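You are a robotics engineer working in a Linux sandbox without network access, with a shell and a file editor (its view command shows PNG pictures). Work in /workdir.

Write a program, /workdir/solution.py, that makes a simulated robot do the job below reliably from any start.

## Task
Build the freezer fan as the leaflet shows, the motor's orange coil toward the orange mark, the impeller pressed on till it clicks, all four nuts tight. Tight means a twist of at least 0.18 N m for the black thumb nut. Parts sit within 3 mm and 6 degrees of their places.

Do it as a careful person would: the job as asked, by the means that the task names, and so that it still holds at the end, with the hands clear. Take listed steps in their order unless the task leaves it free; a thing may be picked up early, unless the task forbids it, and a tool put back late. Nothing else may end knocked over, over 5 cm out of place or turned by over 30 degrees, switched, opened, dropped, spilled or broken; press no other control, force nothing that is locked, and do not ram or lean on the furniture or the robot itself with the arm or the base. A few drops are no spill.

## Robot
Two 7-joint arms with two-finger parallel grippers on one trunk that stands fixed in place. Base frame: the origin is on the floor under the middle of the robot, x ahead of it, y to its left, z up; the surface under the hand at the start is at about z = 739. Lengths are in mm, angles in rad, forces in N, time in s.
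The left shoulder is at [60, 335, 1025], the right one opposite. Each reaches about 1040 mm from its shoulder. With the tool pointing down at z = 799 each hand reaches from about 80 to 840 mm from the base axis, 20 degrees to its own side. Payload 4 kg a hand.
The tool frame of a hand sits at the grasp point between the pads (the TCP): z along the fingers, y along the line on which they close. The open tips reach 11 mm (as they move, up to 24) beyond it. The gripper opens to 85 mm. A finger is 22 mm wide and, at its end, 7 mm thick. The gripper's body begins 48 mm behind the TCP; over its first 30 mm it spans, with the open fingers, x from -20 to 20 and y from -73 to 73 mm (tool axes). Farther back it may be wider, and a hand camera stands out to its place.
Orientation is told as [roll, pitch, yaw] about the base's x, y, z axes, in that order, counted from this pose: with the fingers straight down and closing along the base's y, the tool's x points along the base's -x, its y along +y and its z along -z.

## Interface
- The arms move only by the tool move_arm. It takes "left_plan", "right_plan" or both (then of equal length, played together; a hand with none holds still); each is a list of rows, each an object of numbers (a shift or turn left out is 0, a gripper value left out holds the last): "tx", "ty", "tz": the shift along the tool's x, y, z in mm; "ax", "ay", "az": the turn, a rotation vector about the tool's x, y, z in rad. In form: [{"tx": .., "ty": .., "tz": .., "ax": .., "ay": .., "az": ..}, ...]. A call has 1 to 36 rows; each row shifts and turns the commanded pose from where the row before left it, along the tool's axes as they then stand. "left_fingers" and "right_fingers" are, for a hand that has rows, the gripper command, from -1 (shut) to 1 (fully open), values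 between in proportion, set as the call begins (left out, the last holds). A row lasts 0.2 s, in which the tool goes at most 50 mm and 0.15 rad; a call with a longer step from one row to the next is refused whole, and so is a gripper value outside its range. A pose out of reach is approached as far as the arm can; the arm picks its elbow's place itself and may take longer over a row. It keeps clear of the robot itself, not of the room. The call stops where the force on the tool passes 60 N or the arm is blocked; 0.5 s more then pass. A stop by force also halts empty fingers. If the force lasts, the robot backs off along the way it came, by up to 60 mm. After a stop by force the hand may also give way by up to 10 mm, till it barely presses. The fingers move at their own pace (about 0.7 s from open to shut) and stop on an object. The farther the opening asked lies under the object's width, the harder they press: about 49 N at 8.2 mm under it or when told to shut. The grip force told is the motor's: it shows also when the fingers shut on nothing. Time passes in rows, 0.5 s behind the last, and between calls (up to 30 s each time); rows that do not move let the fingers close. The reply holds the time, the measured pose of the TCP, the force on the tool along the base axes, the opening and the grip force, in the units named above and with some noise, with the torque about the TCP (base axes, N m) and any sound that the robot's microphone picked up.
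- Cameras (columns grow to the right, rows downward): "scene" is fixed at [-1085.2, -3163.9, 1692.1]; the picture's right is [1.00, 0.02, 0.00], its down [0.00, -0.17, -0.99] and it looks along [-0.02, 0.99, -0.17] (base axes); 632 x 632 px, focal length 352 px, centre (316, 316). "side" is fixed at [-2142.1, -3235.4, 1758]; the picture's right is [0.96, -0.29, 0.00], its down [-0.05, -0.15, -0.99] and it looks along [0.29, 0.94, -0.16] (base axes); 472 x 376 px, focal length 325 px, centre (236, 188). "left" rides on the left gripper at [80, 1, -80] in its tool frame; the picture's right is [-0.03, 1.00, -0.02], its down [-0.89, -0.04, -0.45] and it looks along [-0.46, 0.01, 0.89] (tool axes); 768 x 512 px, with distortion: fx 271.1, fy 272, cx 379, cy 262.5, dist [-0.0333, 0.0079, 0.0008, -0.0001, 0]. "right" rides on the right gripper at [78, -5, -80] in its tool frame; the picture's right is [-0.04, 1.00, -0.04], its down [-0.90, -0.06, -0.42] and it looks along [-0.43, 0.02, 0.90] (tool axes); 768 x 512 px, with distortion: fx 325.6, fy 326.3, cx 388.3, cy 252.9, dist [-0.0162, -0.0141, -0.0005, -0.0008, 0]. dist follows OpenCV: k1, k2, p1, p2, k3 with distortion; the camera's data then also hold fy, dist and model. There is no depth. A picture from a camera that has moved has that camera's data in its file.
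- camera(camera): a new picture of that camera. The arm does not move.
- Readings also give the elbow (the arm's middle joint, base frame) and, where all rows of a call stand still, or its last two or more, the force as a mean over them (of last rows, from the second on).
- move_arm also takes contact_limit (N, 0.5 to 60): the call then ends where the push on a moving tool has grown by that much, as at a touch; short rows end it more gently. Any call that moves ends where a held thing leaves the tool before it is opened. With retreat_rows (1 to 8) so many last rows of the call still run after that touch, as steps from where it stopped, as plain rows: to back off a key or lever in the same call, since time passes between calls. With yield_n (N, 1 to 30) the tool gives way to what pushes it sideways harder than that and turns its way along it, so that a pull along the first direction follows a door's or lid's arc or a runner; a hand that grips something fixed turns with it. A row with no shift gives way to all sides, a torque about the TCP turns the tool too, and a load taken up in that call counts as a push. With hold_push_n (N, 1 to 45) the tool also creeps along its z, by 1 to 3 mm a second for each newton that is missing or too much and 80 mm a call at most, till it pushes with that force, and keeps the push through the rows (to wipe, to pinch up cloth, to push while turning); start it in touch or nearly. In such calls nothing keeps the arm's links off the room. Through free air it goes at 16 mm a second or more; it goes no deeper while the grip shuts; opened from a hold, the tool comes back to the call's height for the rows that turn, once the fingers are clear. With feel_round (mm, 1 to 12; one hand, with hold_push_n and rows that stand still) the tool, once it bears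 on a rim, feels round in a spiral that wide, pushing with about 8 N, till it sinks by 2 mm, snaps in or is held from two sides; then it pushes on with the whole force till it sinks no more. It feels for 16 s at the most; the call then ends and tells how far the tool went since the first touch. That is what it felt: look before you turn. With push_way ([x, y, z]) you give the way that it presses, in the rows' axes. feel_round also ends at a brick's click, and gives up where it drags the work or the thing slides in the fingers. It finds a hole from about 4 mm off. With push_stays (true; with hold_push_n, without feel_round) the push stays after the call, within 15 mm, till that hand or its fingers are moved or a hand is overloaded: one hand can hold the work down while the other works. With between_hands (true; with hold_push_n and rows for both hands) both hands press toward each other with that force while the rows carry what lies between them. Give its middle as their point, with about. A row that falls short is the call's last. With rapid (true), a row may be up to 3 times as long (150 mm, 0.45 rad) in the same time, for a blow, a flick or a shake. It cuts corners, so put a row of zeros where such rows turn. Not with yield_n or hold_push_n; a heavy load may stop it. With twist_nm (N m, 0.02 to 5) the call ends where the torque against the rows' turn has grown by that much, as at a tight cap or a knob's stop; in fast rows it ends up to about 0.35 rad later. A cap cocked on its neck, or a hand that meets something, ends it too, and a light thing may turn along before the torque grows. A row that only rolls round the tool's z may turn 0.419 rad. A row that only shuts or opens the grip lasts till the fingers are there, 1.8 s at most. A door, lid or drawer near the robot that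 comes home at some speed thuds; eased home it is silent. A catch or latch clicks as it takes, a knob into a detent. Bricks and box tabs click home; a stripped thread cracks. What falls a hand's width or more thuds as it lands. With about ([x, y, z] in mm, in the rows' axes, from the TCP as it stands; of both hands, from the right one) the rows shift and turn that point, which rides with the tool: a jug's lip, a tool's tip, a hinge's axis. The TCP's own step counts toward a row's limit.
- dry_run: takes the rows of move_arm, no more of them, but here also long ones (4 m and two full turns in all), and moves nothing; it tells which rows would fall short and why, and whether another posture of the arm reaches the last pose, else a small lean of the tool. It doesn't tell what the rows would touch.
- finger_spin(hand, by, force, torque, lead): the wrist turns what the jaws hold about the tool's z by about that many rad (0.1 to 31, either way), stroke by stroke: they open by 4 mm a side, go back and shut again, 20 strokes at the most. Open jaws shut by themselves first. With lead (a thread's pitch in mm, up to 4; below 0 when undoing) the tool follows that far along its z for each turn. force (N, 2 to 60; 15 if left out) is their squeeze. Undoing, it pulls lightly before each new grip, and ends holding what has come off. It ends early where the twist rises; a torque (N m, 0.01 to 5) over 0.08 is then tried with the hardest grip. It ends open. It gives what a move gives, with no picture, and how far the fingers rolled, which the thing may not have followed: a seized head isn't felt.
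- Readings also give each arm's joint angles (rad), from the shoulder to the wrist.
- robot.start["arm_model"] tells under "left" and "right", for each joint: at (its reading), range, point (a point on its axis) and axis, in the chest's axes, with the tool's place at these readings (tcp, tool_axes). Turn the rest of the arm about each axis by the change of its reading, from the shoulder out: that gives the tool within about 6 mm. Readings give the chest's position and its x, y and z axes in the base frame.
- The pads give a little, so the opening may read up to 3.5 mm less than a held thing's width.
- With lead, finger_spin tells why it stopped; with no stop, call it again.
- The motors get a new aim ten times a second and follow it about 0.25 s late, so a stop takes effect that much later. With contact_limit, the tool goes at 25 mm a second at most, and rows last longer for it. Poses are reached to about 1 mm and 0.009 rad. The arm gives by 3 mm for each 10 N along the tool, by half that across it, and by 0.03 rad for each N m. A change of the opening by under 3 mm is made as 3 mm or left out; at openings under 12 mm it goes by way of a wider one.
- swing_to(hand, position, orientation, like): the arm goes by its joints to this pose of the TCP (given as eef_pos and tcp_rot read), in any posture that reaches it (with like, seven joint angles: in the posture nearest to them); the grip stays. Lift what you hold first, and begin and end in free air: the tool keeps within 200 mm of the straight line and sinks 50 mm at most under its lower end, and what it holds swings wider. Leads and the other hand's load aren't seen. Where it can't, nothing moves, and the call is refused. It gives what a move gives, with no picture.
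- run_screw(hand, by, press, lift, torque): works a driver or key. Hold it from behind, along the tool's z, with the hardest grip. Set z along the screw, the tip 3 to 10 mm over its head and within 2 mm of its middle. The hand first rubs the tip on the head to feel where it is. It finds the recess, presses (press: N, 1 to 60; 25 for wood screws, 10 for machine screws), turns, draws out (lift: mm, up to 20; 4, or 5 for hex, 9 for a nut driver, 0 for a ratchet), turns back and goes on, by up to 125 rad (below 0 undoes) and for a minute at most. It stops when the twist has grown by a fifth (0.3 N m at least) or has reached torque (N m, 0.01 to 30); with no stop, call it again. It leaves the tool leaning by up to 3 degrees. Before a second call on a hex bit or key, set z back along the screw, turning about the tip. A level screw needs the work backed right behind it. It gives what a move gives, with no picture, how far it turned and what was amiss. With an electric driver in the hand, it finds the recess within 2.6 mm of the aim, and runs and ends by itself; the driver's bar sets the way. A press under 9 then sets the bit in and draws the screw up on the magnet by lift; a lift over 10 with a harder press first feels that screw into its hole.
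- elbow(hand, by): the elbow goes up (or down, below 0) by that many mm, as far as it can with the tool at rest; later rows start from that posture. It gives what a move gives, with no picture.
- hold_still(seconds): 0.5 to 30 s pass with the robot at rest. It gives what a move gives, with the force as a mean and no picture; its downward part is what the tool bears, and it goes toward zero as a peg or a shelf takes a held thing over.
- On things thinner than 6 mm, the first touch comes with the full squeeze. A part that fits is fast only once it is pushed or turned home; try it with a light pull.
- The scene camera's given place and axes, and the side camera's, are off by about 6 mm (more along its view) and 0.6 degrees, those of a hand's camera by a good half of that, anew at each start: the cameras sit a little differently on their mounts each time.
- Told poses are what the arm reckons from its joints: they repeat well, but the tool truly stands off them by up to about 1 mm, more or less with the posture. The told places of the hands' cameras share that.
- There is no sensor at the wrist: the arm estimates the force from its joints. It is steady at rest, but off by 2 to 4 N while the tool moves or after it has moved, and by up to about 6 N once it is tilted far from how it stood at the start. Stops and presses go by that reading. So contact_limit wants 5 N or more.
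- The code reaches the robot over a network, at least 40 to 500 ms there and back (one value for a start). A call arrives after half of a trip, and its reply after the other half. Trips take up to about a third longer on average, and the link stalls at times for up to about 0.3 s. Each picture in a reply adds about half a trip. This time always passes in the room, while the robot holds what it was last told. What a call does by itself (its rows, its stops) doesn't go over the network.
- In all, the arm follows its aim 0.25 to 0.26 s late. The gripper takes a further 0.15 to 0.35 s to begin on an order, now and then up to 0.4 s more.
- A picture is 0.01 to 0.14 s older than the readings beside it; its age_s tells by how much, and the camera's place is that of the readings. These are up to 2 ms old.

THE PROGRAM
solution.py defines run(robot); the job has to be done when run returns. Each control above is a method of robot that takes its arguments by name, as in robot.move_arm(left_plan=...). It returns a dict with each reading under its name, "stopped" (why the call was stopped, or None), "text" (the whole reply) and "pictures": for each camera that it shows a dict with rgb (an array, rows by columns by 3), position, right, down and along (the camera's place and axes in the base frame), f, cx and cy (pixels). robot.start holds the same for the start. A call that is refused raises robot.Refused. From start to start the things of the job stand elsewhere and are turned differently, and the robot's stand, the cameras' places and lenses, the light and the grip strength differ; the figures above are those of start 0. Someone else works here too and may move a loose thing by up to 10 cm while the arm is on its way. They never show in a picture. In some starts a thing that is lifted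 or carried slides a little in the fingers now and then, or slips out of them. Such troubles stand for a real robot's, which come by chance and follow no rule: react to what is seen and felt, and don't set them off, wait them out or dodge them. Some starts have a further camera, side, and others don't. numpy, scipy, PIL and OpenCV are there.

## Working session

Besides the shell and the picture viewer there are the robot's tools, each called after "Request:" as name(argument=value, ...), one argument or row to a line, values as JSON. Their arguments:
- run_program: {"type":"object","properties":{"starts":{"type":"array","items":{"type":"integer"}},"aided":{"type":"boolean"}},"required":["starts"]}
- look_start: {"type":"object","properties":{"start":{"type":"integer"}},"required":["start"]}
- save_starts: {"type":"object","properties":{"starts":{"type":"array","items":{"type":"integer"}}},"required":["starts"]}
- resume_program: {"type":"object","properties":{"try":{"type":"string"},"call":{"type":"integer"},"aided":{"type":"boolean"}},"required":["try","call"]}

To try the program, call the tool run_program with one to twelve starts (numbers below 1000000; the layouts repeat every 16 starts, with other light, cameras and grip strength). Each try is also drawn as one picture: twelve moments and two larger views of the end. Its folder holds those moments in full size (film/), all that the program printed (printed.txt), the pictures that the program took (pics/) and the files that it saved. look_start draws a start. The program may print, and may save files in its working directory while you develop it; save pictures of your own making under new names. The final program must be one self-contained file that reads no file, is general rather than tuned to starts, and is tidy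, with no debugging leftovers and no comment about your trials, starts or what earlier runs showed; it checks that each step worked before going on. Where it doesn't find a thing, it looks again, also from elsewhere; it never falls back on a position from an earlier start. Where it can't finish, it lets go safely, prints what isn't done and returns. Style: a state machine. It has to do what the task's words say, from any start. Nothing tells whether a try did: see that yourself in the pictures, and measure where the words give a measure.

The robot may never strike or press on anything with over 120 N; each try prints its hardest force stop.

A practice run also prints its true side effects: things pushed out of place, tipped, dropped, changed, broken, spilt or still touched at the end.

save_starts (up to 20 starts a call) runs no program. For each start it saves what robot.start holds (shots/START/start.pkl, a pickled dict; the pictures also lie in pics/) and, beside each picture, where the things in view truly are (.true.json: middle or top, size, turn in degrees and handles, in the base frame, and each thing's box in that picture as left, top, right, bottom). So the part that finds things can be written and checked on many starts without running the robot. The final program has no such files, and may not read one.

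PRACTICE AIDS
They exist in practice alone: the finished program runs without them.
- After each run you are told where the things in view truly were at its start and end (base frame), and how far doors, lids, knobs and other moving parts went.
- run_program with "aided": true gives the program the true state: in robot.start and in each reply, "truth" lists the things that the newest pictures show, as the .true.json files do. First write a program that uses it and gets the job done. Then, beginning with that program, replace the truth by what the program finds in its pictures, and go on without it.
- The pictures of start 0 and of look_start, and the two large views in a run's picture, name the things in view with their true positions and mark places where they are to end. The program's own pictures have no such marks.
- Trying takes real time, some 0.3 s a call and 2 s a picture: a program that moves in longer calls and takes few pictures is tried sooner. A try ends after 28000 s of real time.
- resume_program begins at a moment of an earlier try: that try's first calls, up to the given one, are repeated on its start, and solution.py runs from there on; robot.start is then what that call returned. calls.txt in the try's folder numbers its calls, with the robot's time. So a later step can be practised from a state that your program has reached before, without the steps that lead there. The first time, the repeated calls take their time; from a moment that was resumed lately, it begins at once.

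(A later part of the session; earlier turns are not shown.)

```bash
cd /workdir && cat src/l_worker.py
```

```text
# ------------------------------------------------------------------------------------------ skills

# For the left arm, mirrored for the right: the hand's x, y and roll for the first looks, and the spots seen next.
HIGH_LOOKS = ((420, 300, 0.9), (600, 380, 0), (620, 130, -1.2), (560, 40, 1.5), (420, 100, 2.2), (400, 280, 2.3))
LOW_LOOKS = ((430, 450), (600, 450), (770, 450), (770, 270), (600, 270), (430, 270), (430, 90), (600, 90), (770, 90))
PITCH = 1.0
TWIST_ASKED, TWIST_AIMED = 0.18, 0.6


class Worker:
    """The skills that the job's states are made of."""

    def __init__(self, robot):
        self.link = Link(robot)
        self.arms = [Arm(self.link, name) for name in ("left", "right")]
        self.chance = np.random.default_rng(0)
        self.scene = None
        self.carry = None  # how a part is being moved
        self.setbacks = 0  # since the last step that worked

    def jitter(self, size):
        return self.chance.uniform(-size, size, 3) * (1, 1, 0)

    def whims(self, model):
        """Further costs of the holds: the arm at work is preferred, and setbacks lead to other choices."""
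        unrest, count = 0.25 * np.clip(self.setbacks - 1, 0, 4), len(holds_of(model).costs)
        return {arm: 0.4 * arm.parked + unrest * (self.chance.random(count) + 2 * self.chance.random()) for arm in self.arms}

    def park(self, arm, terrain=None):
        if not arm.parked:
            travel(arm, arm.home, terrain or self.scene.overhead())
            if norm(arm.read("elbow") - arm.home_elbow) > 40:
                arm.swing_to(arm.home, arm.home_joints)

    def use(self, arm, terrain=None):
        """Gets the other arm out of this one's way."""
        self.park(self.arms[arm is self.arms[0]], terrain)

    def views_of(self, point, distance, count, arm=None, terrain=None):
        """Pictures of a point from several sides."""
        arm = arm or min(self.arms, key=lambda each: norm(each.shoulder - point) + 100 * each.parked)
        views, terrain = [], terrain or self.scene.overhead()
        self.use(arm, terrain)
        while len(views) < count and (pose := outlook(arm, point, distance, terrain, views)) is not None:
            travel(arm, pose, terrain, opening=WIDE_OPEN)
            views.append(arm.look())
        return views

    def overview(self):
        """Pictures from high over the bench, where nothing can be in the way."""
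        views = []
        for arm in self.arms:
            for x, y, roll in HIGH_LOOKS:
                arm.move(arm.stance((x, arm.side * y, 1060) + self.jitter(10), PI + arm.side * roll))
                views.append(arm.look())
            arm.move(arm.home)
        return views

    def sweep(self, level, terrain):
        """Nearer pictures of the whole bench, from other places each time."""
        return [view for arm in self.arms for x, y in LOW_LOOKS
                for view in self.views_of((x, arm.side * y, level + 15) + self.jitter(30), 300, 1, arm, terrain)]

    def by_camera(self, views):
        return [[view for view in views if view.mount is arm.mount] for arm in self.arms]

    def map_bench(self, views):
        """Calibrates the cameras and maps the bench; beside the robot the left arm keeps in, away from the cupboard."""
        points = np.vstack([calibrate(own) for own in self.by_camera(views)])
        bench = Bench(views, points, np.median(points[points[:, 2] < 775, 2]) - BOARD)
        self.arms[0].room = bench.front + 20, MAP.points(0)[bench.boards][:, 1].max(initial=360) + 80
        return bench

    def measure_plate(self, plate, views, terrain):
        """The plate's pose and size from close views of both hands, which also finish the cameras' calibration."""
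        close = [view for arm in self.arms[::-1] for view in self.views_of(plate.middle + 25 * Z, 250, 5, arm, terrain)]
        for own in self.by_camera(views + close):
            calibrate(own)
        plate = marked_side(fit_with_scale(plate, close), close)
        for own in self.by_camera(close):
            own[0].mount.rise = fit(plate, own, LOOSE).pose[2, 3] - plate.pose[2, 3]
        return plate

    def find_fan(self, point):
        """Looks at a point of the fan, and from farther off if the fan has been moved; gives the pictures."""
        views = self.views_of(point, 200, 2 + bool(self.setbacks))
        if not self.scene.track(views):
            views = self.views_of(self.scene.plate.middle + 50 * Z, 280, 4)
            if not self.scene.trace(views):
                raise Setback("the fan was not found")
        return views

    def see_fan(self, arm):
        """How the fan has moved since it was last seen, as this hand's camera shows it."""
        before = self.scene.plate.pose
        if not self.scene.track([arm.look()]):
            raise Setback("the fan is not where it was")
        return self.scene.plate.pose @ inverse(before)

    def hover(self, arm, tool, opening):
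        """Brings the hand over a pose, just clear of all that stands there."""
        self.use(arm)
        lift = self.scene.terrain().depth(tool[None], hand_cloud(round(opening)), 12)[0]
        travel(arm, raised(tool, max(lift, 0) + 12), self.scene.overhead(), opening=opening)

    def descend(self, arm, tool):
        """Comes down by touch from over a pose."""
        arm.move(at_height(tool, arm.aim[2, 3]), step=5)
        if arm.feel(tool) > 1.5:
            raise Setback("the hand met something on its way down")

    def unbend(self, arm):
        """Frees an arm that has run into a joint's end."""
        arm.play(arm.route(arm.aim, eased(arm, raised(arm.aim, 40), 80), 20.0))
        if arm.strained > 2:
            arm.swing_to(arm.home, arm.home_joints)

    def line_up(self):
        """Measures the load and the fan in one picture, and tells whether the fan was seen."""
        scene, carry = self.scene, self.carry
        if not carry.arm.grips(carry.width):
            raise Setback(f"the {carry.load.model.name} left the fingers")
        view, before = carry.arm.look(), scene.plate.pose
        seen = scene.track([view], [carry.held])
        carry.target = scene.plate.pose @ inverse(before) @ carry.target
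        carry.load = in_hand(carry.load, view, scene.others())
        return seen

    def lower(self, step, aside, force):
        """Lowers the load by touch, shifted so far aside; once it is on its guide, it is pressed with that force."""
        carry, arm = self.carry, self.carry.arm
        entry, shift = step.entry * carry.load.model.scale, pose_of(turn(Z * yaw_of(arm.aim)) @ (*aside, 0))
        if carry.way_left > entry:
            arm.move(shift @ carry.tool_at(carry.target, entry + 4), step=8)
        arm.feel(shift @ carry.tool_at(carry.target, entry - 12 if carry.way_left > entry > 30 else -1 - step.play), gently=20)
        if 10 < carry.way_left < entry - 8:
            self.line_up()
            arm.feel(shift @ carry.tool_at(carry.target, -1 - step.play))
        if force and step.play < carry.way_left < entry - 5:
            arm.press(force)
        if abs(carry.way_left) > step.play:
            self.line_up()

    def put_on(self, step, aside):
        """Lowers the load, pressing harder where it sticks, and tells whether it went on or landed on a rim."""
        for force in (0, 0, 14, 22):
            self.lower(step, aside, force)
            if self.carry.way_left < step.play or "snap" in self.link.sounds:
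                break
            if self.carry.way_left > step.entry * self.carry.load.model.scale - 5 or step in NUTS:
                return False
        return True

    def lift_off(self):
        """Lifts a load that touches the fan off it, bit by bit; if the fan comes along, both are set down again."""
        carry, arm, fan = self.carry, self.carry.arm, Part(self.scene.fan, self.scene.plate.pose)
        while gap_between(carry.held, fan) < 3:
            arm.move(raised(arm.aim, 20), step=4)
            views = [arm.look()]
            stayed, came = (refit(fan.moved(pose_of(Z * by)), views, [carry.held], RESTING)[1] for by in (0, 20))
            if stayed < max(came, 0.25):
                arm.feel(raised(arm.aim, -20))
                arm.fingers(carry.width + SLACK)
                raise Setback(f"the {carry.load.model.name} is caught on the fan")

    def release(self):
        """Opens the fingers, and gives the part as it stands."""
        part = self.carry.held
        self.carry.arm.fingers(self.carry.width + SLACK)
        self.carry = None
        return part

    def lay_down(self, pose):
        """Sets the load down by touch and lets it go."""
        carry, arm = self.carry, self.carry.arm
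        self.lift_off()
        travel(arm, eased(arm, carry.tool_at(pose, 25)), self.scene.overhead(), carry.load)
        carry.load = in_hand(carry.load, arm.look(), [])
        arm.move(eased(arm, carry.tool_at(pose, 15)), step=8)
        arm.feel(raised(arm.aim, -21), limit=5.5)
        return self.release()

    @property
    def nut_width(self):
        return self.scene.models["nut"].pinches[0][2]

    def take_nuts(self, step, spinner, holder, hold):
        """One hand goes around this step's nut. The other steadies the fan by a second nut, loosely, lest it undo it."""
        scene, width = self.scene, self.nut_width
        self.hover(holder, hold, width + SLACK)
        self.descend(holder, self.see_fan(holder) @ hold)
        holder.fingers(width + 4)
        travel(spinner, raised(over_nut(spinner, scene.seat(step)), 25), scene.overhead(), opening=width + SLACK)
        self.see_fan(spinner)
        self.descend(spinner, over_nut(spinner, scene.on_stud(step)))

    def leave_nuts(self, step, spinner, holder):
        """Lets go of the fan, and gives the gap that is left under this step's nut."""
        for arm in (spinner, holder):
            arm.fingers(self.nut_width + SLACK)
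        self.park(spinner)
        return self.scene.measure_nut(step, self.find_fan(self.scene.seat(step).middle))

    def spin(self, spinner, gap):
        """Spins a nut down its thread, and tells whether the twist rose by the time that the gap must be closed."""
        spinner.grip(self.nut_width)
        return any("twist" in str(spinner.control("finger_spin", by=2 * TAU, lead=PITCH, torque=0.3)["stopped"])
                   for _ in np.arange(0, gap + 4, 2 * PITCH))

    def twist_tight(self, spinner):
        """Twists a nut on in small steps, till it bears the twist aimed at or the pads slip; gives what it bore at last."""
        idle = np.mean([spinner.twist_on() for _ in range(4)])
        spinner.grip(self.nut_width)
        spinner.fingers(0)
        twists = []
        while len(twists) < 20 and sum(twists[-4:]) < 4 * TWIST_AIMED:
            twists.append(spinner.twist_on() - idle)
        return np.mean(twists[-8:])
```

```bash
cd /workdir && cat src/m_job.py
```

```text
# --------------------------------------------------------------------------------------------- job

ASIDES = ((0, 0), (0, 0), (-0.9, 0), (0.9, 0), (-0.4, 0.8), (-0.4, -0.8), (-1.8, 0), (0.5, 0.9), (0.5, -0.9), (1.8, 0),
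          (-2.8, 0), (2.8, 0))
MOST_SLIDES, MOST_CHOICES = 8, 120
PATIENCE = 14  # setbacks in a row after which the job is given up


class Job(Worker):
    """The state machine: each state is a method that does one step, checks it, and gives the next state."""

    def __init__(self, robot):
        super().__init__(robot)
        self.part = None  # the part that is being dealt with, where it was last seen
        self.step = None
        self.slides = self.choices = 0
        self.clicked = False
        self.rounds = dict.fromkeys(NUTS[::2] + NUTS[1::2], 0)  # each nut is run down, tightened, and tried once more

    def run(self):
        state = self.survey
        while state:
            try:
                state = state()
            except (Setback, ArithmeticError, LookupError, TypeError, ValueError, cv2.error) as setback:
                state = self.failed(f"{state.__name__}: {setback}")

    def done(self, news):
        print(news)
        self.part, self.setbacks = None, 0
        self.scene.mistaken.clear()
        return self.choose

    def failed(self, news):
        print(news)
        self.setbacks += 1
        return self.recover if self.setbacks < PATIENCE + 4 else self.report

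    # Looking

    def survey(self):
        """Calibrates the cameras, maps the bench, and finds the plate and the parts."""
        for arm in self.arms:
            arm.unfold()
        views = self.overview()
        bench = self.map_bench(views)
        unknown = Terrain(np.full(MAP.shape, bench.level + STUD_TOP + 6), [bench.leaflet_cloud])
        views += self.sweep(bench.level, unknown)
        bench, model = self.map_bench(views), plate_model().sized(0.96)
        plates = sightings(model, model.faces, views, bench.floor, bench.top, [])
        if not plates:
            raise Setback("the base plate was not found")
        plate = self.measure_plate(fit_with_scale(plates[0], views), views, unknown)
        bench.level = plate.pose[2, 3]
        self.scene = Scene(bench, plate)
        self.scene.take_stock(views, bench.top & ~footprint([plate]))
        bench.board = np.median([BOARD, *(part.foot - bench.level for part in self.scene.loose if part.foot > bench.level + 5)])
        return self.done(f"base plate and {len(self.scene.loose)} parts found")

    def choose(self):
        """Decides what comes next."""
        scene = self.scene
        self.choices += 1
        if min(self.rounds.values()) == 3 or self.choices > MOST_CHOICES:
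            return self.retire
        beyond = overreach(studs_of(scene.plate), self.arms, np.inf if self.slides or scene.fitted else CROSSING)
        if beyond > (8 if scene.fitted else 0) and self.slides < MOST_SLIDES:
            return self.slide
        if IMPELLER in scene.fitted and not self.clicked:
            return self.click
        if not scene.due:
            return self.tighten if all(self.rounds.values()) else self.run_down
        self.part = next((part for part in scene.loose if part.model.name == scene.due[0].kind), None)
        return self.inspect if self.part else self.search

    def search(self):
        """Looks over the whole bench again; if the part that is due is not there, the fan is searched next."""
        scene, kind = self.scene, self.scene.due[0].kind
        scene.take_stock(self.sweep(scene.bench.level, scene.overhead()), scene.bench.top)
        if not any(part.model.name == kind for part in scene.loose):
            scene.mistaken.clear()
            self.part = scene.seat(scene.due[self.setbacks % len(scene.due)]._replace(height=STUD_TOP + 5))
            raise Setback(f"no {kind} was found")
        return self.choose

    def search_near(self):
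        """Looks around the place where a part was last seen; it may also have slid home or caught on something."""
        scene, lost = self.scene, self.part
        spot, self.part = np.array([*lost.middle[:2], scene.bench.level + 20]), None
        views = self.views_of(spot, 290, 5)
        if norm(spot - scene.plate.middle) < 120:
            for self.step in scene.due:
                if scene.seated(self.step, views):
                    return self.check
        if scene.missing(lost.model.name) and (part := caught(lost, views, scene.others(), scene.bench.level)):
            scene.loose.insert(0, part)
        scene.take_stock(views, scene.bench.top & (norm(MAP.points(spot[2]) - spot) < 190))
        return self.choose

    def inspect(self):
        """Measures the chosen part from close by."""
        scene, part = self.scene, self.part
        found = scene.identify(part, self.views_of(part.middle, 155 + part.model.radius / 2, 3))
        scene.loose.remove(part)
        if not found:
            scene.mistaken.append(part)
            raise Setback(f"the {part.model.name} is not where it was seen")
        for step in scene.due:
            if step.kind == found.model.name and scene.sits(step, found):
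                scene.record(step, found)
                return self.done(f"{step.kind} fitted")
        scene.loose.append(found)
        self.part = found
        return self.plan

    # Moving a part

    def plan(self):
        """Works out the grip; if a neighbour leaves no room for any, that one is moved first."""
        scene, part = self.scene, self.part
        self.carry = plan_carry(scene, part, self.arms, self.whims(part.model))
        if self.carry:
            return self.pick
        crowd = [other for other in scene.loose if other is not part and gap_between(part, other) < 35]
        if not crowd or self.setbacks >= PATIENCE:
            raise Setback(f"there is no way to grip the {part.model.name}")
        self.setbacks += 1
        self.part = min(crowd, key=lambda other: gap_between(part, other) + self.chance.uniform(0, 25))
        return self.inspect

    def pick(self):
        """Goes over the part, sees that it is still there, and grips it."""
        carry, arm = self.carry, self.carry.arm
        part, others = Part(self.part.model, carry.origin), self.scene.others(self.part)
        self.hover(arm, carry.tool_at(carry.origin), carry.width + SLACK)
        views = [arm.look()]
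        seen = fit(part, views, SLID, others)
        if support(seen, views, others) < SEEN * 0.85 ** (1 + self.setbacks) or norm(seen.middle - part.middle) > 4:
            raise Setback(f"the {part.model.name} is not under the hand")
        carry.origin = seen.pose
        self.descend(arm, carry.tool_at(carry.origin))
        arm.grip(carry.width)
        carry.load = carry.load.moved(pose_of((seen.middle - carry.held.middle) @ arm.pose[:3, :3] * (1, 0, 1)))
        self.scene.loose.remove(self.part)
        return self.bring if carry.to_seat else self.set_down

    def set_down(self):
        """Lays the part on a free spot."""
        self.scene.loose.insert(0, self.lay_down(self.carry.target))
        self.part = None
        return self.choose

    def bring(self):
        """Carries the part over its seat and lines it up by sight, from afar and from close by."""
        scene, carry, arm = self.scene, self.carry, self.carry.arm
        self.step = min(scene.due, key=lambda step: norm(scene.seat(step).pose[:2, 3] - carry.target[:2, 3]))
        entry = self.step.entry * carry.load.model.scale
        self.lift_off()
        travel(arm, carry.tool_at(carry.target, entry + 30), scene.overhead(), carry.load)
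        if self.line_up():
            arm.move(carry.tool_at(carry.target, entry + 10), step=8)
            if self.line_up():
                return self.insert
        raise Setback("the fan is not where it was")

    def insert(self):
        """Lowers the part till it is home, and lets it go; where it lands on a rim, it is tried a little aside."""
        carry, step, self.link.sounds = self.carry, self.step, ""
        for aside in ASIDES:
            if self.put_on(step, aside):
                self.part = self.release()
                return self.check
            carry.arm.move(raised(carry.arm.aim, step.entry * carry.load.model.scale + 8 - carry.way_left), step=5)
            self.line_up()
        raise Setback(f"the {step.kind} does not go on")

    def check(self):
        """Sees whether the part sits in its place."""
        scene, step = self.scene, self.step
        part = scene.seated(step, self.find_fan(scene.seat(step).middle))
        if not part:
            self.part = self.part or scene.seat(step)
            scene.loose.insert(0, self.part)
            raise Setback(f"the {step.kind} does not sit in its place")
        scene.record(step, part)
        return self.done(f"{step.kind} fitted")

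    # Working on the fan

    def slide(self):
        """Pulls the fan nearer: by the plate's ribs, by a stud or by the guard's hub."""
        scene = self.scene
        self.slides += 1
        carry = plan_slide(scene, nearer_place(scene, self.arms, 10 + 8 * self.slides), self.whims)
        if not carry:
            raise Setback("the fan cannot be pulled nearer")
        arm = carry.arm
        self.hover(arm, carry.tool_at(carry.origin), carry.width + SLACK)
        self.descend(arm, self.see_fan(arm) @ carry.tool_at(carry.origin))
        arm.grip(carry.width)
        start = arm.pose
        arm.feel(at_height(carry.tool_at(carry.target), arm.aim[2, 3]), limit=20)
        scene.plate = scene.plate.moved(arm.pose @ inverse(start))
        arm.fingers(carry.width + SLACK)
        self.find_fan(scene.plate.middle + 50 * Z)
        if overreach(studs_of(scene.plate), self.arms) > 0:
            raise Setback("the fan is still too far off")
        return self.done("fan pulled within reach")

    def click(self):
        """Presses on the impeller's hub with the shut fingers, ever harder, till it clicks."""
        scene = self.scene
        if "snap" not in self.link.sounds:
            impeller = scene.placed(IMPELLER)
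            arm, tool = plan_poke(apply(impeller.pose, Z * impeller.model.cloud[:, 2].max()), self.arms)
            self.hover(arm, tool, 0)
            tool = self.see_fan(arm) @ tool
            arm.move(raised(tool, 8), step=8)
            if arm.feel(raised(tool, -3)) > 6:
                raise Setback("something is in the way over the impeller")
            for force in (20, 32, 45):
                if "snap" not in self.link.sounds:
                    arm.press(force)
            arm.move(raised(tool, 20), step=10)
        if "snap" not in self.link.sounds:
            raise Setback("the impeller did not click")
        self.clicked = True
        scene.record(IMPELLER, scene.seated(IMPELLER, self.find_fan(scene.seat(IMPELLER).middle)) or scene.placed(IMPELLER))
        return self.done("impeller clicked")

    def next_nut(self):
        left = [step for step, rounds in self.rounds.items() if rounds == min(self.rounds.values())]
        return left[self.setbacks % len(left)]

    def make_room(self):
        """Has the fan moved, as the two hands cannot both get at it."""
        if self.slides >= MOST_SLIDES:
            raise Setback("the hands have no room at a nut")
        return self.slide

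    def run_down(self):
        """Spins a nut down onto the guard."""
        step = self.next_nut()
        if not (hands := plan_tightening(self.scene, step, self.arms)):
            return self.make_room
        self.take_nuts(step, *hands)
        stopped = self.spin(hands[0], self.scene.gap_under(step))
        gap = self.leave_nuts(step, *hands[:2])
        if gap > 2.5 or not stopped:
            raise Setback(f"a nut is still loose, {gap:.1f} mm over the guard")
        self.rounds[step] = 1
        print("nut run down")
        return self.choose

    def tighten(self):
        """Twists a nut tight."""
        step = self.next_nut()
        if not (hands := plan_tightening(self.scene, step, self.arms)):
            return self.make_room
        self.take_nuts(step, *hands)
        twist = self.twist_tight(hands[0])
        self.leave_nuts(step, *hands[:2])
        if twist < TWIST_ASKED + 0.07:
            self.rounds[step] = 0
            raise Setback(f"a nut has borne only {twist:.2f} N m")
        self.rounds[step] += 1
        return self.done(f"nut tightened with about {twist:.2f} N m")

    # Starting over, and ending

    def recover(self):
        """Puts back what is held, frees the hands, and finds out what has changed."""
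        for arm in self.arms:
            if arm.strained and self.scene and (self.carry or arm.read("grasp_force") < 2):
                self.unbend(arm)
        if self.carry and self.part not in self.scene.loose:
            self.part = self.carry.held
            if self.carry.arm.grips(self.carry.width):
                self.part = self.lay_down(self.carry.origin)
                self.scene.loose.append(self.part)
        self.carry = None
        for arm in self.arms:
            if arm.read("grasp_force") > 2:
                arm.fingers(arm.opening + SLACK)
        if not self.scene:
            return self.survey if self.setbacks < 4 else self.report
        if not any(arm.parked for arm in self.arms):
            self.park(min(self.arms, key=lambda arm: lean_of(arm.pose)))
        if self.setbacks > PATIENCE:
            return self.retire
        self.find_fan(self.scene.plate.middle + 50 * Z)
        if self.part and self.part not in self.scene.loose:
            return self.search_near
        return self.search if self.scene.due and self.setbacks % 3 == 0 else self.choose

    def retire(self):
        """Takes the hands clear."""
        for arm in self.arms:
            self.park(arm)
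        return self.report

    def report(self):
        """Says what is not done."""
        left = [f"{step.kind} not fitted" for step in STEPS if not self.scene or step not in self.scene.fitted]
        left += ["impeller not clicked"] * (not self.clicked) + ["nut not tight" for n in self.rounds.values() if n < 2]
        print("Not done: " + ", ".join(f"{n} x {what}" for what, n in Counter(left).items()) if left else "The fan is built.")


def run(robot):
    Job(robot).run()
```

```bash
cd /workdir && cat src/j_scene.py src/k_plans.py
```

```text
# ------------------------------------------------------------------------------------------- scene

# A step names a seat in the plate's frame; `entry` is how far over the seat the part first meets what guides it,
# and `play` how far over or under the seat it may come to rest.
Step = namedtuple("Step", "kind at height entry play", defaults=[1.8])

CUSHION = Step("cushion", (0, 0), PLATE_TOP, 3.5)
MOTOR = Step("motor", (0, 0), 10.9, 10.0)
RING = Step("drip ring", (0, 0), 48.6, 29.3)
IMPELLER = Step("impeller", (0, 0), 61.4, 16.5, 2.6)
SPACERS = [Step("spacer", tuple(at), PLATE_TOP, 107.2) for at in STUDS.tolist()]
SHROUD = Step("shroud", (0, 0), 56.9, 57.2)
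GUARD = Step("guard", (0, 0), 93.7, 20.4)
NUTS = [Step("nut", tuple(at), 103.2, 10.9, 4.0) for at in STUDS.tolist()]
STEPS = [CUSHION, MOTOR, RING, IMPELLER, *SPACERS, SHROUD, GUARD, *NUTS]
KIT = (shroud_model, guard_model, impeller_model, motor_model, cushion_model, ring_model, nut_model, spacer_model)

GUARD_EYE_TOP = 96.6


def footprint(parts):
    mask = np.zeros(MAP.shape, np.uint8)
    for part in parts:
        mask[MAP.index(part.cloud)] = 1
    return cv2.dilate(mask, disc(2)) > 0


def room_in(mask):
    """For each cell, how far it is to the edge of the mask."""
    return MAP.cell * ndimage.distance_transform_edt(mask)


def marked_side(plate, views):
    """The plate, turned so that its orange mark lies where the model has it."""
    spots = np.array([(MARK[0] + x, MARK[1] + y, PLATE_TOP) for x in range(-18, 19, 3) for y in (-6, -3, 0, 3, 6)])
    poses, tints, oranges = plate.pose @ plate.model.turns, [view.tint("orange") for view in views], []
    for pose in poses:
        points = apply(pose, spots * plate.model.scale)
        oranges.append(np.concatenate([sample(tint, view.project(points)[None])[0, view.shows(points)]
                                       for view, tint in zip(views, tints)]).mean())
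    second, best = np.argsort(oranges)[-2:]
    if not oranges[best] > oranges[second] + 0.1:
        raise Setback("the orange mark was not seen")
    return Part(plate.model, poses[best])


class Scene:
    """What is known of the bench: the plate with the parts fitted so far, and the loose parts."""

    def __init__(self, bench, plate):
        self.bench, self.plate = bench, plate
        self.models = {model.name: model for model in (make().sized(plate.model.scale) for make in KIT)}
        self.fitted = {}  # for each step done, its part in the plate's frame
        self.fan = plate.model  # the plate and those parts as one model
        self.loose = []
        self.mistaken = []  # sightings that a closer look did not bear out

    @property
    def due(self):
        """The steps of which one comes next."""
        left = [step for step in STEPS if step not in self.fitted]
        return [step for step in left if step.kind == left[0].kind]

    def missing(self, kind):
        return (sum(step.kind == kind and step not in self.fitted for step in STEPS)
                - sum(part.model.name == kind for part in self.loose))

    def placed(self, step):
        return self.fitted[step].moved(self.plate.pose)

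    def others(self, but=None):
        """All parts but one, which is given as itself or by its step."""
        fitted = [self.placed(step) for step in self.fitted if step is not but]
        return [part for part in (self.plate, *fitted, *self.loose) if part is not but]

    def seat(self, step):
        """The part as it should sit; the ring and the impeller go where the motor's shaft really is."""
        spot = np.multiply((*step.at, step.height), self.plate.model.scale)
        if step in (RING, IMPELLER):
            spot[:2] = apply(self.fitted[MOTOR].pose, Z * SHAFT_TOP)[:2]
        return Part(self.models[step.kind], self.plate.pose @ pose_of(spot))

    def on_stud(self, step):
        """A nut as far down as it was last seen, and right on its stud's axis."""
        return Part(self.models[step.kind], at_height(self.seat(step).pose, self.placed(step).pose[2, 3]))

    def record(self, step, part):
        self.fitted[step] = part.moved(inverse(self.plate.pose))
        self.fan = joined([Part(self.plate.model, pose_of()), *self.fitted.values()])

    def terrain(self, but=None, lowered=0.0):
        floor = cv2.dilate(self.bench.floor, disc(1)) - lowered
        return Terrain(floor, [self.bench.leaflet_cloud, *(part.cloud for part in self.others(but))])

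    def overhead(self):
        """A terrain for travel: any loose part may stand anywhere, and the fan counts as a block."""
        tallest = max([self.models[step.kind].cloud[:, 2].max() for step in STEPS if step not in self.fitted], default=0)
        roof = apply(self.plate.pose, block(80, 80, STUD_TOP, STUD_TOP + 3).sized(self.plate.model.scale).cloud(4.0))
        return Terrain(np.full(MAP.shape, self.bench.level + BOARD + max(tallest, 30)), [self.bench.leaflet_cloud, roof])

    def floor(self):
        """A map of the levels that a loose part can lie on, the fan's own tops among them."""
        tops = self.bench.floor
        for part in (self.plate, *(self.placed(step) for step in (MOTOR, GUARD) if step in self.fitted)):
            np.maximum.at(tops, MAP.index(part.cloud), np.float32(part.cloud[:, 2]))
        return cv2.morphologyEx(cv2.morphologyEx(tops, cv2.MORPH_CLOSE, disc(3)), cv2.MORPH_OPEN, disc(5))

    def track(self, views, hiding=()):
        """Brings the fan's place up to date, and tells whether the pictures show it there."""
        level = self.bench.level + views[0].mount.rise
        start = pose_of((*self.plate.pose[:2, 3], level), turn(Z * yaw_of(self.plate.pose)))
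        others = [*self.loose, *hiding]
        fan = fit(Part(self.fan, start), views, SLID, others)
        score = support(fan, views, others)
        if score < SEEN + 0.1:
            fan, score = refit(Part(self.fan, start), views, others, SLID)
        if score > SEEN - 0.05:
            self.plate = Part(self.plate.model, fan.pose)
        return score > SEEN - 0.05

    def trace(self, views):
        """Finds the fan again after it has been moved some way."""
        across = np.arange(-120, 121, 3.0)
        shifts = list(itertools.product(across, across, [0]))
        guesses = [fit(best_match([Part(self.fan, self.plate.pose @ spun(yaw))], shifts, views), views, SLID)
                   for yaw in np.linspace(-0.76, 0.76, 39)]
        self.plate = Part(self.plate.model, max(guesses, key=lambda guess: support(guess, views)).pose)
        return self.track(views)

    def identify(self, part, views):
        """What close views show of a part near where it was thought to be, on whichever face; or None."""
        others, floor = self.others(part), self.floor()
        spot = np.array([*part.middle[:2], floor[MAP.index(part.middle)]])
        guesses = [part, *(lay_near(part.model, rest, spot, views, floor) for rest in part.model.faces)]
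        best, score = max((refit(guess, views, others) for guess in guesses), key=lambda pair: likelihood(pair[0], views, others))
        best = levelled(best, views, others)
        sunk = floor[MAP.index(best.middle)] + views[0].mount.rise - best.foot
        if 0 < sunk < 4.5 and best.upright:
            best = fit(best.moved(pose_of(Z * sunk)), views, GROUNDED, others, widest=1.5)
        return best if score > SEEN else None

    def sits(self, step, part):
        """Whether a part is on a step's seat."""
        offs = inverse(self.seat(step).pose) @ part.pose @ part.model.turns
        off = offs[norm(rotvec_of(offs)).argmin()]
        turned = tilt_of(off) if part.model.fold > 4 else norm(rotvec_of(off))
        return norm(off[:2, 3]) < 2.5 and abs(off[2, 3]) < step.play + 0.7 and turned < 0.09

    def seated(self, step, views):
        """The part that the views show on a step's seat, or None."""
        guess, others = self.seat(step), self.others(step)
        if step is IMPELLER:
            guess = best_match([Part(guess.model, guess.pose @ spun(yaw)) for yaw in np.arange(0, TAU / 5, 0.02)], [(0, 0, 0)], views)
        part, score = refit(guess, views, others, RESTING)
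        part = levelled(part, views, others)
        return part if score > SEEN - 0.04 and self.sits(step, part) else None

    def gap_under(self, step):
        """The gap between a nut and the guard, as it was last seen."""
        return self.fitted[step].pose[2, 3] - GUARD_EYE_TOP * self.plate.model.scale

    def measure_nut(self, step, views):
        """Records how a nut sits on its stud, and gives the gap under it."""
        down, others = self.seat(step._replace(height=GUARD_EYE_TOP)), self.others(step)
        fits = [fit(down.moved(pose_of(Z * gap)), views, LEVEL, others, widest=1.5) for gap in range(10)]
        self.record(step, max(fits, key=lambda nut: support(nut, views, others)))
        return self.gap_under(step)

    def take_stock(self, views, region):
        """Forgets the loose parts that are gone from a region, and looks there for all that are missing."""
        again = [self.seen_again(part, views) if region[MAP.index(part.middle)] else part for part in self.loose]
        self.loose, floor = list(filter(None, again)), self.floor()
        for kind, model in self.models.items():
            if count := self.missing(kind):
                taken = footprint([*self.loose, *(part for part in self.mistaken if part.model is model)])
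                self.loose += sightings(model, model.faces, views, floor, region & ~taken, self.others(), count)
        self.loose.sort(key=lambda part: part.upright)

    def seen_again(self, part, views):
        """The part where the views show it, near its old place; or None if it is gone."""
        near, others = best_views(views, part.middle), self.others(part)
        part = fit(part, near, RESTING, others)
        return part if not near or support(part, near, others) > SEEN - 0.1 else None

    def free_spots(self, part, count=3):
        """Level spots with room around them, where a part can be set down and either hand can take it up again."""
        cells, floor = MAP.points(0), self.bench.floor
        clear = hull(self.bench.boards) & self.bench.top & ~footprint(self.others(part))
        spare = room_in(clear & self.bench.boards) + room_in(clear & ~self.bench.boards) - part.model.radius
        cost = np.where(spare > 3, norm(cells[..., :2] - (480, 0)) / 100 - np.minimum(spare, 45) / 10, np.inf)
        spots = []
        while len(spots) < count and np.isfinite(cost.min()):
            best = np.unravel_index(cost.argmin(), MAP.shape)
            spots.append(cells[best] + Z * floor[best])
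            cost[norm(cells - cells[best]) < 110] = np.inf
        return spots


# ------------------------------------------------------------------------------------------- plans

UPRIGHT_REACH = 695.0  # so far from its shoulder a hand can stand straight over a nut
CROSSING = 15.0  # a hand that reaches farther across the fan's middle leaves the other one little room


def gap_between(part, other):
    """The least gap between a part, at its place or on its way straight up from there, and another."""
    column = part.cloud[::7] + np.arange(0, 61, 15)[:, None, None] * Z
    return other.model.distance(apply(inverse(other.pose), column)).min()


def plan_carry(scene, part, arms, bias):
    """The next carry of a part: to its seat if it is due, by way of a free spot if need be; else out of the way."""
    model = part.model
    sunk = float(np.clip(scene.bench.floor[MAP.index(part.middle)] - part.foot, -2, 2))
    source, terrain = Site(part, scene.terrain(part, sunk), arms), scene.terrain(part)
    any_yaw = np.array([spun(TAU * k / ROUND) for k in range(ROUND)])
    steps = [step for step in scene.due if step.kind == model.name]
    seats = [Site(scene.seat(step), terrain, arms, STUD_TOP + 20 - step.height, 2.0, any_yaw if step is IMPELLER else None)
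             for step in steps if all(gap_between(scene.seat(step), other) > 1.5 for other in scene.loose if other is not part)]
    if steps and not seats:
        return None
    direct = first_carry(source, [], seats, bias) if seats else None
    if direct and direct.cost < 2 * CARRY_COST:
        return direct
    stopovers = [Site(Part(model, model.lying(rest, yaw, spot)), terrain, arms)
                 for spot in scene.free_spots(part) for rest in model.faces[:1 if part.upright else None]
                 for yaw in np.arange(0, model.sector(rest), PI / 3)]
    if seats:
        return first_carry(source, stopovers, seats, bias)
    aside = first_carry(source, [], stopovers, bias) if stopovers else None
    return aside and replace(aside, to_seat=False)


def overreach(studs, arms, crossing=np.inf):
    """By how much the worst stud lies beyond upright reach, if a hand may cross the fan's middle only so far."""
    beside = studs[..., 1] - studs[..., 1].mean(-1, keepdims=True)
    spans = [np.where(arm.side * beside > -crossing, norm(studs[..., :2] - arm.shoulder[:2]), np.inf) for arm in arms]
    return np.min(spans, 0).max(-1) - UPRIGHT_REACH


def studs_of(plate, height=0.0):
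    return apply(plate.pose, np.c_[STUDS, np.full(4, height)] * plate.model.scale)


def nearer_place(scene, arms, margin):
    """The plate's pose after the short pull that brings all studs within reach, clear of the boards and the parts."""
    plate = scene.plate
    room = room_in(scene.bench.top & ~scene.bench.boards & ~footprint(scene.loose))
    rim, best = frame(79, 79, 0, step=8)[:, :3] * plate.model.scale, (np.inf, None)
    shifts = np.array(list(itertools.product(np.arange(-200, 1, 8.0), np.arange(-120, 121, 8.0), [0])))
    for yaw in np.linspace(-0.4, 0.4, 9):
        gaps = np.array([room[MAP.index(apply(plate.pose @ spun(share * yaw), rim) + share * shifts[:, None])].min(1)
                         for share in np.linspace(0.1, 1, 10)])
        crowding = np.maximum(12 - gaps, 0) ** 2
        beyond = overreach(studs_of(Part(plate.model, plate.pose @ spun(yaw))) + shifts[:, None], arms, CROSSING)
        costs = (norm(shifts) + 150 * abs(yaw) + 12 * np.maximum(beyond + margin, 0)
                 + 3 * crowding.mean(0) + crowding[-1] + 300 * (gaps == 0).sum(0))
        if costs.min() < best[0]:
            best = costs.min(), pose_of(shifts[costs.argmin()]) @ plate.pose @ spun(yaw)
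    return best[1]


def plan_slide(scene, goal, bias):
    """The carry that slides the fan till the plate has the goal's pose; `bias` gives a model's further costs."""
    handle = scene.placed(GUARD) if GUARD in scene.fitted else scene.plate
    terrain, costs = scene.terrain(GUARD if GUARD in scene.fitted else handle), bias(handle.model)
    ends = handle, handle.moved(goal @ inverse(scene.plate.pose))
    return best_carry(*(Site(end, terrain, list(costs), 50, turns=pose_of()[None]) for end in ends), costs)


def plan_poke(point, arms):
    """The arm and the pose, as upright as can be, that set the shut finger tips on a point."""
    options = []
    for arm in arms:
        tools = stances(arm, point) @ pose_of(-Z * tip_reach(0))
        posture = arm.posture(tools)
        costs = 10 * lean_of(tools) + 0.03 * posture.twist ** 2 + posture.stretch / 200 + 0.4 * arm.parked
        options += [(cost, arm, tool) for cost, tool, able in zip(costs, tools, arm.reaches(tools, 60)) if able]
    if not options:
        raise Setback("no hand reaches the spot to press")
    return min(options, key=lambda option: option[0])[1:]


def over_nut(arm, nut, roll=PI):
    """The upright pose with the pads around a nut's wheel."""
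    return arm.stance(nut.pose[:3, 3] + Z * (4.5 + tip_reach(2 * nut.model.radius)), roll)


def steadying_holds(site, pivot, holder, spinner, swept):
    """The poses, each after its cost, in which the holder's pads keep the site's nut from circling the pivot."""
    holds = np.flatnonzero((site.holds.costs < 0.2) & np.isfinite(site.least[holder]))
    for hold in holds:
        site.check(hold)
    costs = site.costs[holder][holds] + site.holds.costs[holds, None]
    hold, base = np.nonzero(np.isfinite(costs))
    tools = site.bases[base] @ site.holds.tools[holds[hold]]
    gaps, slants = clearances(holder, tools, spinner, swept), np.abs(tools[:, :3, 1] @ unit(site.part.middle - pivot))
    return [(cost + max(55 - gap, 0) / 15 + 3 * slant ** 2, tool)
            for cost, gap, slant, tool in zip(costs[hold, base], gaps, slants, tools) if gap > 12 and slant < 0.6]


def plan_tightening(scene, step, arms):
    """Which hand spins a nut, which one steadies the fan by another nut, and in what pose; or None."""
    nut, options = scene.placed(step), []
    sites = [Site(scene.placed(other), scene.terrain(other), arms, 40, 0.3) for other in NUTS if other is not step]
    for (spinner, holder), site in itertools.product((arms, arms[::-1]), sites):
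        grip = over_nut(spinner, nut)
        if spinner.reaches(grip, 30):
            swept = np.array([*spinner.route(spinner.home, raised(grip, 30), 45),
                              *(over_nut(spinner, nut, roll) for roll in np.arange(16) * TAU / 16)])
            ease = norm(site.part.middle - nut.middle) / 100 - spinner.posture(grip).stretch / 200
            options += [(cost - ease, spinner, holder, tool)
                        for cost, tool in steadying_holds(site, nut.middle, holder, spinner, swept)]
    return min(options, key=lambda option: option[0])[1:] if options else None
```

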